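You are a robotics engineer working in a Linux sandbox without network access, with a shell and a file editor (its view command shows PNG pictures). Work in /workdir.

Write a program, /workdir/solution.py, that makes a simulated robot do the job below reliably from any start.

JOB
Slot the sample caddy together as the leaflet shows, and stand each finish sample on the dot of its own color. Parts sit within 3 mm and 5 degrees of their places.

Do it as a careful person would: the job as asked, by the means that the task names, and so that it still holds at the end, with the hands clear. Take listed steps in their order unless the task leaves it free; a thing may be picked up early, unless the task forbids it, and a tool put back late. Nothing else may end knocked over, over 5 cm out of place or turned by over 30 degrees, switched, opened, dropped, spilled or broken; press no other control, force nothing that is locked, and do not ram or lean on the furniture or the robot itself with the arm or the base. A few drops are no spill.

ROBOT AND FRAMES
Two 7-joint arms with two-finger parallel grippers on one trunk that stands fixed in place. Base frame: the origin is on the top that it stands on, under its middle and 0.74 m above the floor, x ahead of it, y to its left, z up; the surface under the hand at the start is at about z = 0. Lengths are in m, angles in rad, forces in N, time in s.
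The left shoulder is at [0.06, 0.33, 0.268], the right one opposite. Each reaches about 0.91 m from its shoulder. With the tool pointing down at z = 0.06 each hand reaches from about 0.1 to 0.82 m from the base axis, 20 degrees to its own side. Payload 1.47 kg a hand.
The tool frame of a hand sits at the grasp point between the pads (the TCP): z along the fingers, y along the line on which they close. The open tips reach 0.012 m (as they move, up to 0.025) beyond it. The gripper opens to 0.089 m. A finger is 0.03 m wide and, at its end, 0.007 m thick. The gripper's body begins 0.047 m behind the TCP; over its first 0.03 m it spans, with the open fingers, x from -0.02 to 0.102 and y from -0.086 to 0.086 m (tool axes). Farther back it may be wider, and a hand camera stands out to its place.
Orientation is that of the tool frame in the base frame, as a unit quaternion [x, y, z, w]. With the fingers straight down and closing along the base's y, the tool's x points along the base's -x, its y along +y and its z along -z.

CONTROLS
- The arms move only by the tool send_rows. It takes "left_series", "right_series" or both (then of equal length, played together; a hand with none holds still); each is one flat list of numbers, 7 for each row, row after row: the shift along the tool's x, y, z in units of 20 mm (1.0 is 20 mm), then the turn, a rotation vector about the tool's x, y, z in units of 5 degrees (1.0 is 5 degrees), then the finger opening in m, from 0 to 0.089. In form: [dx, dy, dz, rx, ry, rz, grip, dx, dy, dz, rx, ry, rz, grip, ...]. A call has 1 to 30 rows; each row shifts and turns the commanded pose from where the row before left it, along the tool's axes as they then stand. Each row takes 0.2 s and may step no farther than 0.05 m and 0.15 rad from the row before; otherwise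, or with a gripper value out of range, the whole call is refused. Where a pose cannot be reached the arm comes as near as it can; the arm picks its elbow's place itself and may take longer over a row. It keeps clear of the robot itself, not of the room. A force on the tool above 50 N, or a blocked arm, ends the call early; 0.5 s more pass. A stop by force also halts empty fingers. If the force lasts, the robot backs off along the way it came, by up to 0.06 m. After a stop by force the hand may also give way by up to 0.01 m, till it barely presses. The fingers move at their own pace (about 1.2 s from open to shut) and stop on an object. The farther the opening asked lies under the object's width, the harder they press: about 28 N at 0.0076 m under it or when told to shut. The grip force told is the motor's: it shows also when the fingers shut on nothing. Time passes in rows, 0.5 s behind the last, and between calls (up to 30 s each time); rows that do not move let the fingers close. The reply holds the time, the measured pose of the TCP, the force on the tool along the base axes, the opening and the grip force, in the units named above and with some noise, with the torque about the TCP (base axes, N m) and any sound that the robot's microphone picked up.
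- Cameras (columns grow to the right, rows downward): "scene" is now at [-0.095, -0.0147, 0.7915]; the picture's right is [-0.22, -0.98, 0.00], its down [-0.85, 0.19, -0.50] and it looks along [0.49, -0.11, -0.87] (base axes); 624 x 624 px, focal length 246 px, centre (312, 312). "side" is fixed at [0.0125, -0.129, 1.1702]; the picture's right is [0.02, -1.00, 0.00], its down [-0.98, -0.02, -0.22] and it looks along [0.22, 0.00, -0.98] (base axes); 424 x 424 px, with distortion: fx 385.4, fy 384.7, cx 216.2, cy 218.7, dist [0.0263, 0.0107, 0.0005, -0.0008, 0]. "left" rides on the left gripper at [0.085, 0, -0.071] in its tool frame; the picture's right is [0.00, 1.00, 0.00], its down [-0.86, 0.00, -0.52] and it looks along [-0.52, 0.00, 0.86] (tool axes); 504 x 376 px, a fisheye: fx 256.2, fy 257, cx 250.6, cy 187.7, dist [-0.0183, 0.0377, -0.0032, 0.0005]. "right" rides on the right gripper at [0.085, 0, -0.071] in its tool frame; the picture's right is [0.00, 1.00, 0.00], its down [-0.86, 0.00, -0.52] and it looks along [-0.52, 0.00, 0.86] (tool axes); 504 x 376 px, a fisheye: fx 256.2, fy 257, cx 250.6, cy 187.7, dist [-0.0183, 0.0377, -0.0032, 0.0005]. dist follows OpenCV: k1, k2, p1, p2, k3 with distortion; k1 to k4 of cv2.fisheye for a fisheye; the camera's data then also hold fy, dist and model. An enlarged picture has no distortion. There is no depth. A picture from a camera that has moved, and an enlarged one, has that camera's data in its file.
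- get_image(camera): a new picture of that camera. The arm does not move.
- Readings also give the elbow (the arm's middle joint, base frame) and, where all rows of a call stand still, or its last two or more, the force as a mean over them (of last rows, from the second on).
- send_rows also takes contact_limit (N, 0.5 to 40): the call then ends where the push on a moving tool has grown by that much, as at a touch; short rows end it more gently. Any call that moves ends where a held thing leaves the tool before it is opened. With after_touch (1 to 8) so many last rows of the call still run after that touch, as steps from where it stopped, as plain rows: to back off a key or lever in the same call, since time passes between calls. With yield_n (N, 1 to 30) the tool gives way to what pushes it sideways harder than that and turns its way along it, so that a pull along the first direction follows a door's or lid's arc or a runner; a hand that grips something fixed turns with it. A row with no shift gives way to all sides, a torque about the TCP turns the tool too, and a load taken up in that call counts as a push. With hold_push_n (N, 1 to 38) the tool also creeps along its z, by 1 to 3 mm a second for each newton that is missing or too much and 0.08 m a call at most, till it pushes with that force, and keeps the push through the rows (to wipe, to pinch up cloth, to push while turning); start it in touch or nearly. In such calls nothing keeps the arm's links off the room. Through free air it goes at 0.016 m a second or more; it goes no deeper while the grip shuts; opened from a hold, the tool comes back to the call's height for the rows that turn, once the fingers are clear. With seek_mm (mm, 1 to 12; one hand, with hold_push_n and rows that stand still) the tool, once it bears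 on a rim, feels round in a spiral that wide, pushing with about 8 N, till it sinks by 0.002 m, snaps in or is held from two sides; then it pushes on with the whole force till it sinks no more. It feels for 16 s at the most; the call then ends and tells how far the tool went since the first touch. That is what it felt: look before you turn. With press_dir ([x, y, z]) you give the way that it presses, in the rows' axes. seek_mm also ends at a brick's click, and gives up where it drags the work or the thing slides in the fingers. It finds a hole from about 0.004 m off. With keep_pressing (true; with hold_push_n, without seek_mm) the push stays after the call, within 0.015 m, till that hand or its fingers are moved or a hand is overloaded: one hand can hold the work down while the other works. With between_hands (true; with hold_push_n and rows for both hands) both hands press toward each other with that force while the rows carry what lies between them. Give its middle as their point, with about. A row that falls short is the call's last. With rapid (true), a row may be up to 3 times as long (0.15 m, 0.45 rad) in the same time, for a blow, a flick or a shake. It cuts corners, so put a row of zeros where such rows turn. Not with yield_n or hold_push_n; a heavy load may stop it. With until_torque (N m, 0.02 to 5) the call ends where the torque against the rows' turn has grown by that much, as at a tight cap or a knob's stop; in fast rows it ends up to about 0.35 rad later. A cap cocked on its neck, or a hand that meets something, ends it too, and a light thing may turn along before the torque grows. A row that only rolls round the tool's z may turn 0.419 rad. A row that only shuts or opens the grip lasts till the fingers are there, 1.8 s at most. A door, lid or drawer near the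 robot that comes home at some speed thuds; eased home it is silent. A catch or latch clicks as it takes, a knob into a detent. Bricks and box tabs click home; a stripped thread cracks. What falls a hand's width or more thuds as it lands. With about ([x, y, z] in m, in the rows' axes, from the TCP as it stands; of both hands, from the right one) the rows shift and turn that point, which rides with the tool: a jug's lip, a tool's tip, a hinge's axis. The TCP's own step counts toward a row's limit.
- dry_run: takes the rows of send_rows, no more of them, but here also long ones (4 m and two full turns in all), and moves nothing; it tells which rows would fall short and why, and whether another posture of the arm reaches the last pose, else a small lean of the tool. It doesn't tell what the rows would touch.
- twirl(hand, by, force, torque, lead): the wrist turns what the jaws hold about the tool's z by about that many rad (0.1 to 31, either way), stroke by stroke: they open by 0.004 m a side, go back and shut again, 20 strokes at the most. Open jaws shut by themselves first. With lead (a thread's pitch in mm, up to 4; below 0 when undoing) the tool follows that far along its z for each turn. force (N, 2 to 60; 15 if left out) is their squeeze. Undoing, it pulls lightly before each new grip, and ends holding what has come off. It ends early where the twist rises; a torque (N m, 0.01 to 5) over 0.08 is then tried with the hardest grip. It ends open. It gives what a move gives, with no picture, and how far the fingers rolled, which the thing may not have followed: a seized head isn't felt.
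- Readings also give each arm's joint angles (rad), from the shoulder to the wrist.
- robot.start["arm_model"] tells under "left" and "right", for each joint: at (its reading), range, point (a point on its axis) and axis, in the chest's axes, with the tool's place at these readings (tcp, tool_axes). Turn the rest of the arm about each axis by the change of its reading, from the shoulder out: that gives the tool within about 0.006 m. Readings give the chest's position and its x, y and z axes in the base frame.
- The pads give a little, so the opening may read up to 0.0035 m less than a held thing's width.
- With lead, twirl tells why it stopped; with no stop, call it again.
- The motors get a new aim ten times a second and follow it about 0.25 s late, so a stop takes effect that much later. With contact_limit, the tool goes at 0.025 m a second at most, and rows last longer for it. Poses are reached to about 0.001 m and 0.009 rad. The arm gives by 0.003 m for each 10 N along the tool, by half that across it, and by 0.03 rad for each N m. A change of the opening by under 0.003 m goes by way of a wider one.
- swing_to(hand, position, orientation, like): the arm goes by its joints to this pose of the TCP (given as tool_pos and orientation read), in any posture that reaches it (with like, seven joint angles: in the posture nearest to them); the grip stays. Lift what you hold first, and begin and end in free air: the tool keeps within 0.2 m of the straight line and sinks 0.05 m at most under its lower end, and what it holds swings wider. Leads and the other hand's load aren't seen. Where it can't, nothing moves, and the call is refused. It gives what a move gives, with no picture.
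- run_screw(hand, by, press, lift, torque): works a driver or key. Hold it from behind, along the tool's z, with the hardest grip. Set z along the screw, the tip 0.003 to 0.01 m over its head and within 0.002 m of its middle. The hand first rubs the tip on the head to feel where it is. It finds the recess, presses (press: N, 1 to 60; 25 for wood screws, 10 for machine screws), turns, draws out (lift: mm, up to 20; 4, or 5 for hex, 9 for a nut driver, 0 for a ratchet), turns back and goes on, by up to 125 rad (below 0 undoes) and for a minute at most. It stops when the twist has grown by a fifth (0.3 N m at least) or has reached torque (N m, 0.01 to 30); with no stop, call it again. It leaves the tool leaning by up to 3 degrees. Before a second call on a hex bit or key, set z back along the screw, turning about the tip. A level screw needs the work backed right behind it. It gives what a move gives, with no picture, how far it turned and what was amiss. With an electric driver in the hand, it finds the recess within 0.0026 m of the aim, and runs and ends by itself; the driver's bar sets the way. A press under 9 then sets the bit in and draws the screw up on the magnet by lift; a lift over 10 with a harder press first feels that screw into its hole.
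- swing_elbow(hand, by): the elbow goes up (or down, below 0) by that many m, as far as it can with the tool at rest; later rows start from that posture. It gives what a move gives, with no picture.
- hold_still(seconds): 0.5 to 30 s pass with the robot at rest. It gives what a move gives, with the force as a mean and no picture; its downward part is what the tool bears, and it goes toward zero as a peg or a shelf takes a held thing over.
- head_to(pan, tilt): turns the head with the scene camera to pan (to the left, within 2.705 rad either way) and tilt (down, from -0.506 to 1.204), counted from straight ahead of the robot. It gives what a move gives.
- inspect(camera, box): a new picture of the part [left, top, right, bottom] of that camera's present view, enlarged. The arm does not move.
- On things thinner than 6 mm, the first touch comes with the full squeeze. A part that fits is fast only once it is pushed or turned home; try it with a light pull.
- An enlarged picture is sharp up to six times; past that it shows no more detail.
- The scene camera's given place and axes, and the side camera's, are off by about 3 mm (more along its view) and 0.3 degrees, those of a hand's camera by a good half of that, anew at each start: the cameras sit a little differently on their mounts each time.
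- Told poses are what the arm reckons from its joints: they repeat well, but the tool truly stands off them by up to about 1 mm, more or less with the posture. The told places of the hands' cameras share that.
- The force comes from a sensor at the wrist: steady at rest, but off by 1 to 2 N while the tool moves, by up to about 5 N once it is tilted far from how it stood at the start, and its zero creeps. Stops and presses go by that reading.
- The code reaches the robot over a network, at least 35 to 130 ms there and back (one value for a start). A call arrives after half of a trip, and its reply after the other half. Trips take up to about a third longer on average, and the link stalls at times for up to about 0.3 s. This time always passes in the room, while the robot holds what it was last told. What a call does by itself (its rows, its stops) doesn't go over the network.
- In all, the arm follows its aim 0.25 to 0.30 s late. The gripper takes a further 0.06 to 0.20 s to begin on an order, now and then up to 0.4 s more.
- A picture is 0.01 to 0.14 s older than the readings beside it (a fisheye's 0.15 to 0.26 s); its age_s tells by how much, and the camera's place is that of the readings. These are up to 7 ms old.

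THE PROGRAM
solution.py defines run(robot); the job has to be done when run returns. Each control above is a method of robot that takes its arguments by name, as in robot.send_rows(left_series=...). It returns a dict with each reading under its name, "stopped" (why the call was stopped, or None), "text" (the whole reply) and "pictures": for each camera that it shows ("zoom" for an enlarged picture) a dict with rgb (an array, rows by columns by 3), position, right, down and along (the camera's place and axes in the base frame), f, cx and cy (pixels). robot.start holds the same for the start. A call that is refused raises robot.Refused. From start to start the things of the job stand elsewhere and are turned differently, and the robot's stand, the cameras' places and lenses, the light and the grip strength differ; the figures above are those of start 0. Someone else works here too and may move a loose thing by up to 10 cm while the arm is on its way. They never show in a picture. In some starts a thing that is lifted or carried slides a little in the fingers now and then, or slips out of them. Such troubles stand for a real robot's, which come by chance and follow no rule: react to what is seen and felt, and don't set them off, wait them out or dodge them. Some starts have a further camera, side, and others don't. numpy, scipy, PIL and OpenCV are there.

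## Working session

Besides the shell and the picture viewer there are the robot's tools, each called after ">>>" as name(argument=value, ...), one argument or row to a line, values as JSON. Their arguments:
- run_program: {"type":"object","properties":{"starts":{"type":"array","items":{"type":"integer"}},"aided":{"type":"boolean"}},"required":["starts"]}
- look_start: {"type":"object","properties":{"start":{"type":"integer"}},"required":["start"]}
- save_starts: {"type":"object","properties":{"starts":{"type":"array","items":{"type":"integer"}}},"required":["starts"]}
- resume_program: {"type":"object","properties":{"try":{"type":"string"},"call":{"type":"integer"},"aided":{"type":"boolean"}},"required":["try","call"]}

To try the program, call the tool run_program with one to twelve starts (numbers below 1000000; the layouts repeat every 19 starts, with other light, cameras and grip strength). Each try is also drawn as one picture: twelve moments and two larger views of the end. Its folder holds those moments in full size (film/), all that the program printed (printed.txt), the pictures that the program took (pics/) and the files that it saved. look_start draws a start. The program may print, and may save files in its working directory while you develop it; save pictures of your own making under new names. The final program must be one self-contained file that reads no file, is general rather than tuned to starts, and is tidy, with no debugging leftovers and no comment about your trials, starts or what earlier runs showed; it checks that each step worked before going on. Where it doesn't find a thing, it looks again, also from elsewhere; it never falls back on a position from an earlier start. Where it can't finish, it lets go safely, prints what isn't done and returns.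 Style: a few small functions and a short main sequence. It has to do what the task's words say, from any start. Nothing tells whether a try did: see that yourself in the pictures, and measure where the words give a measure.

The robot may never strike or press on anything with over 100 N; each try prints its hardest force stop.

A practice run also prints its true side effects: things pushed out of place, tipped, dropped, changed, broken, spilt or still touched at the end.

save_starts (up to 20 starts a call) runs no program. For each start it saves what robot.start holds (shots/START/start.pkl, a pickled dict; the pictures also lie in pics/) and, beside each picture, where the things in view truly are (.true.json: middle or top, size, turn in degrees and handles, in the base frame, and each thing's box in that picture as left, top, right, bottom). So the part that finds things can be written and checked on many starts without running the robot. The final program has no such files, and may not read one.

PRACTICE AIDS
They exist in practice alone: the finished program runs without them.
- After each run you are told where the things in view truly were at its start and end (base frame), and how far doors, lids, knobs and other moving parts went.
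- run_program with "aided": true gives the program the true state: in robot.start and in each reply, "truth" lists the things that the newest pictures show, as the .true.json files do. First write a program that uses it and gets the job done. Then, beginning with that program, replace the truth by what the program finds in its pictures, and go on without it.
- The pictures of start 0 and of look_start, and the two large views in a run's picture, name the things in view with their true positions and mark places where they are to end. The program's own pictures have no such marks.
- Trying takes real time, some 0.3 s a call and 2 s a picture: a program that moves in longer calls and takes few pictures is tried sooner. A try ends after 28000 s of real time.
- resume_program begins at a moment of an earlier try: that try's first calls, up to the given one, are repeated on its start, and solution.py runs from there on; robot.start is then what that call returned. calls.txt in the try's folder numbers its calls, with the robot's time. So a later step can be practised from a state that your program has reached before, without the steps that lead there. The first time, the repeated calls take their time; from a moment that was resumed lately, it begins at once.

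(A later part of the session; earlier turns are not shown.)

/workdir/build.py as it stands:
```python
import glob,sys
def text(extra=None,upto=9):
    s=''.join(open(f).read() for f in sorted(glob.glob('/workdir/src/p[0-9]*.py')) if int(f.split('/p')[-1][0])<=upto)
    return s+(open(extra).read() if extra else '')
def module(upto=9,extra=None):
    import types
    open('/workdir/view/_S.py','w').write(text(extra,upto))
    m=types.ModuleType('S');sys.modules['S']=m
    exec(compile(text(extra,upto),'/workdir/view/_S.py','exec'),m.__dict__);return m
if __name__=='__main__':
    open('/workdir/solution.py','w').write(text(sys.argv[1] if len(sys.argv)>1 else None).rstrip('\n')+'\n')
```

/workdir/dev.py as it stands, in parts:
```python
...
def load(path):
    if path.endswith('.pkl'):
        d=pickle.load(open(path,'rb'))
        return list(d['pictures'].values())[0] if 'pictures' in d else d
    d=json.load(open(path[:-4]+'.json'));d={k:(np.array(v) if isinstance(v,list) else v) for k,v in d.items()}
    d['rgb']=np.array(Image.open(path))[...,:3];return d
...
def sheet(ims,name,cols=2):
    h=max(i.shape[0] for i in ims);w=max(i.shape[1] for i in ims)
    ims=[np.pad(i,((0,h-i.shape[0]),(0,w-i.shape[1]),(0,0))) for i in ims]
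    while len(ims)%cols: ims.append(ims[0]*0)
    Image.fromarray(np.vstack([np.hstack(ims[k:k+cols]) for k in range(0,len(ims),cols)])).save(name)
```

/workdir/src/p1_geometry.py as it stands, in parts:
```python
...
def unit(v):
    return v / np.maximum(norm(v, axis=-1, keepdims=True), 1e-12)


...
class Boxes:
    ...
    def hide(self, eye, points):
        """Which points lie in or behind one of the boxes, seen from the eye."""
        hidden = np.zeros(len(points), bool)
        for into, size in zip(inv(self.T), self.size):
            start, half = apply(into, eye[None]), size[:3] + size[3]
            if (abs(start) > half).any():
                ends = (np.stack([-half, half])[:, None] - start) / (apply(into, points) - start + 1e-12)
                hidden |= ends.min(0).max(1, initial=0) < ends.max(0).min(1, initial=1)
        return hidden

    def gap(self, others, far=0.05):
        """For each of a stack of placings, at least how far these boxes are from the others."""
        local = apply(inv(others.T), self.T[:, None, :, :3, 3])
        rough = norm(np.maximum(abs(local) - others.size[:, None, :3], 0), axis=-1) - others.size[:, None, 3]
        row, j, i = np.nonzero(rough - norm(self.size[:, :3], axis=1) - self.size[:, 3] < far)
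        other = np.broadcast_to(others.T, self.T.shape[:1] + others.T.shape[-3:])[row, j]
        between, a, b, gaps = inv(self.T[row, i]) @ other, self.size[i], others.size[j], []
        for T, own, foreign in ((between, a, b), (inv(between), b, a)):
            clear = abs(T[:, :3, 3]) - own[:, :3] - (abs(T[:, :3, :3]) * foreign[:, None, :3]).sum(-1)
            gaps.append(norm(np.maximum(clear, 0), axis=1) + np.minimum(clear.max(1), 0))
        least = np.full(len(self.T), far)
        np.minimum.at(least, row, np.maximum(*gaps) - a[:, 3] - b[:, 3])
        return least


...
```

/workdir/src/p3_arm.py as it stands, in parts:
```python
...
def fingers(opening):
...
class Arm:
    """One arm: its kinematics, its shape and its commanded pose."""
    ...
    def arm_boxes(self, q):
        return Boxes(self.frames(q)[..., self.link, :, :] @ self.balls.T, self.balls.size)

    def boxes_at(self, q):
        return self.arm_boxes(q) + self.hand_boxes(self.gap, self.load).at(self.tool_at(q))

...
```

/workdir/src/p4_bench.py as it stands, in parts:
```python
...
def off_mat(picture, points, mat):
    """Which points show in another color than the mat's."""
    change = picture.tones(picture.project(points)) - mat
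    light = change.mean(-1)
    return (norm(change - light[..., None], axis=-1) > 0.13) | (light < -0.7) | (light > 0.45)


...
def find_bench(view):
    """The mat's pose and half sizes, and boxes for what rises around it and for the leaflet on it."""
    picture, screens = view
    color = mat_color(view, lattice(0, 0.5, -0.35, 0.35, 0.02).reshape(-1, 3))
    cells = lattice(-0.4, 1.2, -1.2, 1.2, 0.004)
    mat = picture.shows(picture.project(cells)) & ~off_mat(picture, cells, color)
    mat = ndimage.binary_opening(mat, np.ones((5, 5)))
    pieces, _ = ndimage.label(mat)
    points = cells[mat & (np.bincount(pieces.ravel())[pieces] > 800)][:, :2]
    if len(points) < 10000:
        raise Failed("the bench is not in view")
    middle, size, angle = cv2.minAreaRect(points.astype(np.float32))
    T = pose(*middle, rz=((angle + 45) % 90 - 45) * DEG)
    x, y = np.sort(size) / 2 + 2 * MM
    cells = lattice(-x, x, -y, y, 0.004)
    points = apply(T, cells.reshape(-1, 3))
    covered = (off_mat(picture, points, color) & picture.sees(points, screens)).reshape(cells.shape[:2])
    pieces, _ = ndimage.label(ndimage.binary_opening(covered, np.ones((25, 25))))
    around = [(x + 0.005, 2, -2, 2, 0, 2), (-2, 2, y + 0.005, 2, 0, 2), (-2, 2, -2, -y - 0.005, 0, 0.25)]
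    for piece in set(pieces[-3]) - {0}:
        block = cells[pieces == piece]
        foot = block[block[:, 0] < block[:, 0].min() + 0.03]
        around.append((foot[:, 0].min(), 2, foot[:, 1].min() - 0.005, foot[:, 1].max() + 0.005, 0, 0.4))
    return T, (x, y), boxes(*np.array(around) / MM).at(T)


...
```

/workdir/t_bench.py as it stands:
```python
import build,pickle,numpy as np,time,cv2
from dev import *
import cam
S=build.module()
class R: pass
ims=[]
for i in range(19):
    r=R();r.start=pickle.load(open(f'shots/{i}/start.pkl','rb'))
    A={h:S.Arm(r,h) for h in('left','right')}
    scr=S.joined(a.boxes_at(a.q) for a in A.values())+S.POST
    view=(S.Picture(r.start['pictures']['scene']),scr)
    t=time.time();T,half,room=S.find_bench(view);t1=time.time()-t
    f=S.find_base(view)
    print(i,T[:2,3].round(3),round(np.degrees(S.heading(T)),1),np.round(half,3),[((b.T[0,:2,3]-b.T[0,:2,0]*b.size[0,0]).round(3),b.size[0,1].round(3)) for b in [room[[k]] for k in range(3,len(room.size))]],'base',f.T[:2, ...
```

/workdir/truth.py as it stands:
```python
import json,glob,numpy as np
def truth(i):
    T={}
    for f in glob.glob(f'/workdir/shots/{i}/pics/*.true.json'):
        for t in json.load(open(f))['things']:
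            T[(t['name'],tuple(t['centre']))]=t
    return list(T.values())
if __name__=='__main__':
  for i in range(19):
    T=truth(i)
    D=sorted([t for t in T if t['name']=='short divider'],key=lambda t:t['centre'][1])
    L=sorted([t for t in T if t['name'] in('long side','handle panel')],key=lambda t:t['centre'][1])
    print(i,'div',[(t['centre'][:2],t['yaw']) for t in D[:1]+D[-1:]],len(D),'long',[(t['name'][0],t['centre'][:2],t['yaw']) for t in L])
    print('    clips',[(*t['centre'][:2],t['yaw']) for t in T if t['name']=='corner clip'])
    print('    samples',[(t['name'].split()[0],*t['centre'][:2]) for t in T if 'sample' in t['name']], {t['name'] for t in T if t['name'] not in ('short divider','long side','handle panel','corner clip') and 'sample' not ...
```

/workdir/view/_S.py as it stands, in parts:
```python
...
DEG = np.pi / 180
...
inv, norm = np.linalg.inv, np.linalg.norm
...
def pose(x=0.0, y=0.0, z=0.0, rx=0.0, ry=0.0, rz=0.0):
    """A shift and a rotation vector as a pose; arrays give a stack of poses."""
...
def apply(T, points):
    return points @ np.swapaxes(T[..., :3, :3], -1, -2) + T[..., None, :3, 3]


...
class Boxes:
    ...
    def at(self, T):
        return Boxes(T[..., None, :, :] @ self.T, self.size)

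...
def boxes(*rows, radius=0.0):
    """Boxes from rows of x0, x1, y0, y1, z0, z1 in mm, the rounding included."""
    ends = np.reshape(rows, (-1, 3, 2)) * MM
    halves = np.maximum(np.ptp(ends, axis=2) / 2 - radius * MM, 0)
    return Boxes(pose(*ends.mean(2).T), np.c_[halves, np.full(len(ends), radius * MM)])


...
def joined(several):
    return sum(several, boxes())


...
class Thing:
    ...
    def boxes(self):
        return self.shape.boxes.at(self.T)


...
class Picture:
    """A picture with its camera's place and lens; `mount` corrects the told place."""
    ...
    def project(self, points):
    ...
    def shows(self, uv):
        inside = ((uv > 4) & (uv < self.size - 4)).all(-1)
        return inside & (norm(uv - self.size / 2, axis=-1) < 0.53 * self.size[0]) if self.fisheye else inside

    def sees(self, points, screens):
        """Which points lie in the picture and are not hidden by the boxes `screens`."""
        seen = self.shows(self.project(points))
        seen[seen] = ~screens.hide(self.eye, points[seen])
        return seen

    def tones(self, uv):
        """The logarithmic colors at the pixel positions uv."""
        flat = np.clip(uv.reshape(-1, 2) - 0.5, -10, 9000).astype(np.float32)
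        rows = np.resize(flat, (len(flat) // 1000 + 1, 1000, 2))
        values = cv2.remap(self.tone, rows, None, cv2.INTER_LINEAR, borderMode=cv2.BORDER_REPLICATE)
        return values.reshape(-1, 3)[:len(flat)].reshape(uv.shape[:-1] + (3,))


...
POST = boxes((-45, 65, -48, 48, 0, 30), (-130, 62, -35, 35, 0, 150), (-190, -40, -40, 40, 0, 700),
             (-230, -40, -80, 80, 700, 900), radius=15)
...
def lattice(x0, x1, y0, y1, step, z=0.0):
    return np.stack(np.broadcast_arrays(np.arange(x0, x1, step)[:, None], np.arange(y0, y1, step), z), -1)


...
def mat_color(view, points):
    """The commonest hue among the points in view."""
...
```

View /workdir/view/a.png

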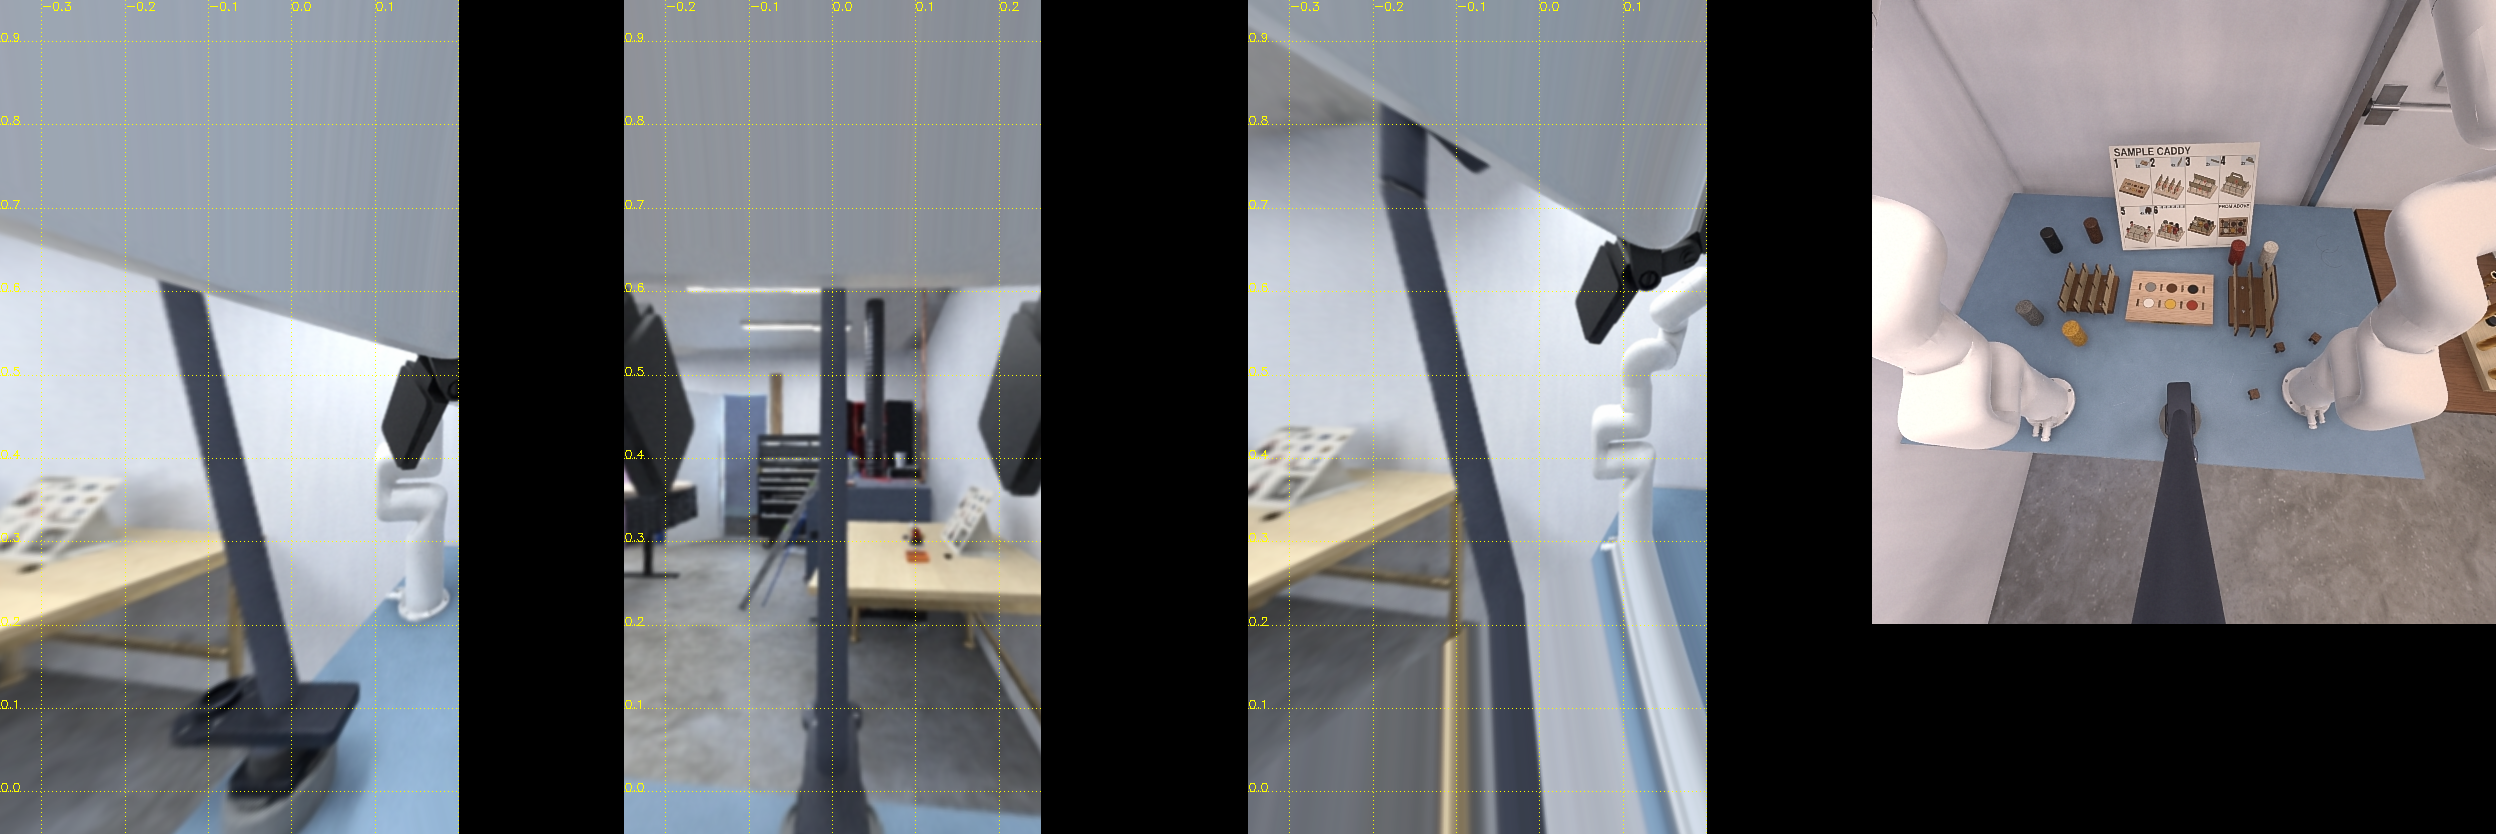

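```bash
cd /workdir && python3 - <<'EOF'
s=open('src/p3_arm.py').read()
old=s[s.index('POST = '):s.index('WRAPS')]
new='''POST = (boxes((-50, 50, -50, 50, -30, 40), radius=30) + boxes((-35, 35, -30, 30, 0, 80), (-145, 78, -29, 29, 70, 112))
        + boxes((-27, 27, -18, 18, 0, 660)).at(pose(-0.017, 0, 0.1, ry=-13 * DEG))
        + boxes((-200, -125, -40, 40, 700, 860)))
'''
s=s.replace(old,new);open('src/p3_arm.py','w').write(s)
EOF
cat > t1.py <<'EOF'
import build,pickle,numpy as np,time,cv2
from dev import *
from truth import truth
S=build.module()
class R: pass
for i in range(19):
    r=R();r.start=pickle.load(open(f'shots/{i}/start.pkl','rb'))
    A={h:S.Arm(r,h) for h in('left','right')}
    scr=S.joined(a.boxes_at(a.q) for a in A.values())+S.POST
    T=truth(i);d=sorted([t['centre'] for t in T if t['name']=='short divider'],key=lambda c:c[1])[0]
    B=S.pose(d[0]-0.0185,d[1]-0.185,rz=-0.1047)
    line=f'{i:2d}'
    for cam in('scene','left','right'):
        p=S.Picture(r.start['pictures'][cam])
        own=scr if cam=='scene' else S.joined(a.boxes_at(a.q) if h!=cam else a.arm_boxes(a.q)+(S.BODY+S.fingers(0.089)).at(a.tool) for h,a in A.items())+S.POST
        pts=S.apply(B,S.lattice(-0.38,0.2,-0.58,0.58,0.01).reshape(-1,3))
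        c=S.mat_color((p,own),pts)
        pts=pts[p.sees(pts,own)]
        ch=p.tones(p.project(pts))-c;l=ch.mean(1);h=np.linalg.norm(ch-l[:,None],axis=1)
        m=h<0.08
        ds=[]
        for t in T:
            if t['name'].split()[0] in('white','grey'):
                P=np.array([t['centre']])+[0,0,0.035]
                if p.sees(P,own)[0]:
                    x=p.tones(p.project(P+np.random.normal(size=(30,3))*[.005,.005,0])).mean(0)-c;ds.append((t['name'][0],round(float(np.linalg.norm(x-x.mean())),2),round(float(x.mean()),2)))
        line+=f' | {cam[0]} sat {np.linalg.norm(c-c.mean()):.2f} in{m.mean():.2f} h{np.percentile(h[m],[50,95]).round(3)} l{np.percentile(l[m],[2,98]).round(1)} '+' '.join(f'{a}{b}/{c_}' for a,b,c_ in ds)
    print(line)
EOF
python3 t1.py
```

```text
 0 | s sat 0.30 in0.73 h[0.01  0.024] l[-0.2  0.2] w0.26/0.29 g0.21/-0.23 | l sat 0.31 in0.59 h[0.013 0.045] l[-0.2  0.2] g0.21/-0.15 | r sat 0.25 in0.60 h[0.01  0.036] l[-0.3  0.2] w0.26/0.36
 1 | s sat 0.28 in0.76 h[0.013 0.034] l[-0.2  0.2] w0.28/0.26 g0.23/-0.11 | l sat 0.28 in0.60 h[0.009 0.045] l[-0.2  0.1]  | r sat 0.29 in0.60 h[0.013 0.04 ] l[-0.3  0.2] w0.28/0.29
 2 | s sat 0.28 in0.73 h[0.009 0.031] l[-0.2  0.2] w0.27/0.25 | l sat 0.31 in0.65 h[0.009 0.025] l[-0.3  0.1] g0.21/-0.18 | r sat 0.31 in0.60 h[0.008 0.033] l[-0.3  0.1] w0.27/0.31
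 3 | s sat 0.25 in0.74 h[0.008 0.022] l[-0.2  0.2] w0.26/0.37 g0.21/-0.11 | l sat 0.22 in0.67 h[0.014 0.029] l[-0.3  0.1]  | r sat 0.27 in0.60 h[0.015 0.043] l[-0.2  0.2] w0.27/0.45
 4 | s sat 0.28 in0.73 h[0.011 0.026] l[-0.2  0.2] w0.27/0.35 g0.2/-0.35 | l sat 0.36 in0.63 h[0.009 0.032] l[-0.4  0.1] g0.22/-0.35 | r sat 0.30 in0.62 h[0.009 0.032] l[-0.5  0.2] 
 5 | s sat 0.14 in0.74 h[0.008 0.025] l[-0.3  0.1] w0.27/0.25 g0.21/-0.2 | l sat 0.26 in0.60 h[0.012 0.05 ] l[-0.3  0.2] w0.27/0.36 g0.22/-0.15 | r sat 0.22 in0.60 h[0.01  0.029] l[-0.3  0.2] w0.26/0.31
 6 | s sat 0.29 in0.73 h[0.007 0.028] l[-0.2  0.2] w0.27/0.32 | l sat 0.32 in0.66 h[0.012 0.035] l[-0.3  0.1] g0.21/-0.02 | r sat 0.28 in0.60 h[0.011 0.038] l[-0.3  0.2] w0.28/0.33
 7 | s sat 0.20 in0.71 h[0.009 0.023] l[-0.2  0.2] w0.26/0.49 g0.21/-0.07 | l sat 0.23 in0.63 h[0.01  0.032] l[-0.3  0.1]  | r sat 0.19 in0.55 h[0.008 0.037] l[-0.2  0.1] 
 8 | s sat 0.24 in0.75 h[0.006 0.026] l[-0.2  0.2] w0.27/0.25 | l sat 0.27 in0.64 h[0.01  0.031] l[-0.3  0.1] g0.21/-0.2 | r sat 0.26 in0.59 h[0.011 0.037] l[-0.4  0.1] w0.26/0.32
 9 | s sat 0.27 in0.73 h[0.01  0.024] l[-0.3  0.2] w0.27/0.25 | l sat 0.24 in0.62 h[0.013 0.037] l[-0.3  0.2] g0.22/-0.12 | r sat 0.21 in0.54 h[0.02 0.05] l[-0.3  0.2] w0.27/0.29
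10 | s sat 0.25 in0.74 h[0.011 0.026] l[-0.3  0.1] w0.26/0.24 g0.2/-0.36 | l sat 0.27 in0.58 h[0.014 0.05 ] l[-0.2  0.3] w0.26/0.31 g0.21/-0.16 | r sat 0.24 in0.58 h[0.016 0.032] l[-0.2  0.2] w0.26/0.33
11 | s sat 0.21 in0.73 h[0.008 0.027] l[-0.2  0.2] w0.27/0.27 | l sat 0.31 in0.70 h[0.01  0.036] l[-0.3  0.2] g0.22/-0.4 | r sat 0.30 in0.52 h[0.011 0.039] l[-0.4  0.1] w0.26/0.34
12 | s sat 0.26 in0.72 h[0.01  0.029] l[-0.2  0.1] w0.27/0.4 g0.21/-0.13 | l sat 0.27 in0.60 h[0.013 0.038] l[-0.3  0.1]  | r sat 0.29 in0.77 h[0.007 0.026] l[-0.4  0.1] 
13 | s sat 0.18 in0.69 h[0.012 0.032] l[-0.2  0.2] w0.25/0.3 g0.21/-0.03 | l sat 0.24 in0.62 h[0.008 0.049] l[-0.3  0.2]  | r sat 0.22 in0.50 h[0.009 0.044] l[-0.4  0.1] w0.26/0.35
14 | s sat 0.24 in0.73 h[0.01  0.025] l[-0.2  0.3] g0.21/-0.16 | l sat 0.26 in0.61 h[0.007 0.043] l[-0.3  0.2] g0.22/-0.12 | r sat 0.26 in0.56 h[0.008 0.031] l[-0.3  0.1] 
15 | s sat 0.28 in0.73 h[0.01 0.03] l[-0.2  0.2] w0.27/0.29 g0.22/-0.08 | l sat 0.26 in0.62 h[0.01  0.051] l[-0.2  0.2]  | r sat 0.26 in0.58 h[0.009 0.047] l[-0.2  0.3] w0.26/0.32
16 | s sat 0.25 in0.71 h[0.007 0.027] l[-0.2  0.2] w0.27/0.26 g0.21/-0.26 | l sat 0.25 in0.67 h[0.01  0.026] l[-0.3  0.1] g0.21/-0.23 | r sat 0.27 in0.54 h[0.008 0.039] l[-0.3  0.1] w0.27/0.29
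17 | s sat 0.23 in0.74 h[0.01 0.02] l[-0.2  0.2] w0.26/0.32 g0.21/-0.28 | l sat 0.23 in0.61 h[0.01 0.05] l[-0.2  0.2] g0.22/-0.29 | r sat 0.27 in0.55 h[0.008 0.045] l[-0.2  0.2] w0.27/0.4 g0.22/-0.28
18 | s sat 0.29 in0.72 h[0.009 0.026] l[-0.3  0.2] w0.27/0.21 | l sat 0.28 in0.62 h[0.008 0.039] l[-0.4  0.1]  | r sat 0.31 in0.51 h[0.008 0.031] l[-0.3  0.1] w0.27/0.26
```

```bash
cd /workdir && python3 - <<'EOF'
s=open('src/p1_geometry.py').read()
old=s[s.index('        hidden = np.zeros(len(points), bool)'):s.index('    def gap(')]
new='''        rays, middles = points - eye, self.T[:, :3, 3] - eye
        aside = (middles ** 2).sum(1) - np.maximum(unit(rays) @ middles.T, 0) ** 2
        i, j = np.nonzero(aside < (norm(self.size[:, :3], axis=1) + self.size[:, 3]) ** 2)
        start, way = (np.einsum("nki,nk->ni", self.T[j, :3, :3], v) for v in (-middles[j], rays[i]))
        half = self.size[j, :3] + self.size[j, 3:]
        ends = (np.stack([-half, half]) - start) / (way + 1e-12)
        hit = (ends.min(0).max(1, initial=0) < ends.max(0).min(1, initial=1)) & (abs(start) > half).any(1)
        return np.bincount(i[hit], minlength=len(points)) > 0

'''
s=s.replace(old,new);open('src/p1_geometry.py','w').write(s)
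s=open('src/p4_bench.py').read()
s=s.replace('> 0.13) |','> 0.085) |').replace("mat = picture.shows(picture.project(cells)) & ~off_mat(picture, cells, color)\n    mat = ndimage.binary_opening(mat, np.ones((5, 5)))","mat = picture.sees(cells.reshape(-1, 3), POST).reshape(cells.shape[:2]) & ~off_mat(picture, cells, color)\n    mat = ndimage.binary_opening(mat, np.ones((11, 11)))")
open('src/p4_bench.py','w').write(s)
EOF
sed -i 's/b.size\[0,1\].round(3))/float(b.size[0,1].round(3)))/' t_bench.py; python3 t_bench.py | sed 's/array//g'
cat > t1.py <<'EOF'
import build,pickle,numpy as np,time,cv2
from dev import *
S=build.module()
o=pickle.load(open('runs/009_start5/out.pkl','rb'))
ims=[]
p=S.Picture(o['cal'][1]['pictures']['right']);B=S.pose(0.3535,0.013,0,rz=-0.1047)
for pp,yy in((S.Picture(load('runs/005_start12/div_held_left.pkl')),0.245),(S.Picture(load('runs/005_start12/handle_held_right.pkl')),-0.235)):
  for z in (0.022,):
    P=S.apply(B,S.lattice(-0.14,0.14,yy-0.12,yy+0.12,0.0004,z))
    im=((np.exp(pp.tones(pp.project(P)))-25).clip(0,255)/255)**0.7*255;im=im.astype(np.uint8)
    for k in range(0,700,50): im[k,::5]=(255,255,0);im[::5,min(k,599)]=(255,255,0)
    ims.append(im)
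sheet(ims,'view/a.png',2)
EOF
python3 t1.py
```

```text
0 [ 0.344 -0.136] -5.8 [0.43  0.623] [(([ 0.568, -0.164]), 0.215)] base [ 0.354 -0.136] -5.7 0.94 0.7 1.1
1 [ 0.352 -0.188] -5.9 [0.435 0.632] [(([ 0.58 , -0.246]), 0.195)] base [ 0.3626 -0.1897] -5.9 0.98 0.5 0.8
2 [0.346 0.21 ] -5.9 [0.433 0.628] [(([0.576, 0.194]), 0.225)] base [0.3579 0.2102] -5.9 0.9 0.5 0.9
3 [0.349 0.12 ] -6.0 [0.436 0.63 ] [(([0.574, 0.225]), 0.119)] base [0.3591 0.1165] -6.0 0.95 0.5 0.9
4 [0.347 0.12 ] -5.9 [0.431 0.625] [(([0.54, 0.15]), 0.199)] base [0.3577 0.1177] -5.9 0.96 0.4 0.8
5 [0.35  0.016] -5.8 [0.437 0.633] [(([ 0.542, -0.028]), 0.217)] base [0.0871 0.5139] -93.3 0.29 0.5 0.8
6 [0.392 0.171] -5.6 [0.434 0.629] [(([0.634, 0.277]), 0.099)] base [0.402  0.1696] -5.7 0.91 0.4 0.7
7 [0.348 0.11 ] -5.7 [0.437 0.631] [(([0.536, 0.036]), 0.193)] base [0.3574 0.1114] -5.7 0.95 0.4 0.8
8 [0.344 0.22 ] -6.0 [0.436 0.632] [(([0.577, 0.215]), 0.225)] base [0.356  0.2178] -5.9 0.93 0.6 1.0
9 [0.392 0.169] -5.9 [0.432 0.628] [(([0.625, 0.205]), 0.165)] base [0.4031 0.1665] -5.9 0.96 0.4 0.7
10 [0.347 0.021] -6.4 [0.435 0.63 ] [(([ 0.569, -0.052]), 0.175)] base [0.3568 0.0153] -6.2 0.99 0.4 0.7
11 [0.391 0.163] -6.1 [0.432 0.628] [(([0.626, 0.218]), 0.145)] base [0.4021 0.1627] -6.2 0.99 0.5 0.8
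12 [0.347 0.017] -6.2 [0.435 0.631] [(([ 0.574, -0.008]), 0.223)] base [0.357  0.0131] -6.2 0.93 0.4 0.7
13 [ 0.343 -0.08 ] -6.0 [0.429 0.623] [(([ 0.517, -0.181]), 0.177)] base [ 0.354  -0.0837] -6.3 0.93 0.4 0.8
14 [ 0.296 -0.142] -6.2 [0.433 0.627] [(([ 0.522, -0.168]), 0.223)] base [ 0.3061 -0.1423] -6.2 0.93 0.5 0.9
15 [0.343 0.023] -6.2 [0.432 0.626] [(([ 0.527, -0.023]), 0.185)] base [0.3536 0.0169] -6.2 1.0 0.4 0.8
16 [0.394 0.162] -5.7 [0.432 0.627] [(([0.62 , 0.162]), 0.223)] base [0.4052 0.1626] -5.7 0.95 0.4 0.8
17 [0.346 0.071] -5.6 [0.434 0.629] [(([0.577, 0.148]), 0.109)] base [0.3574 0.0701] -5.7 0.98 0.5 0.8
18 [0.333 0.118] -5.9 [0.43  0.628] [(([0.562, 0.096]), 0.219)] base [0.3466 0.1153] -5.9 0.96 0.4 0.8
```

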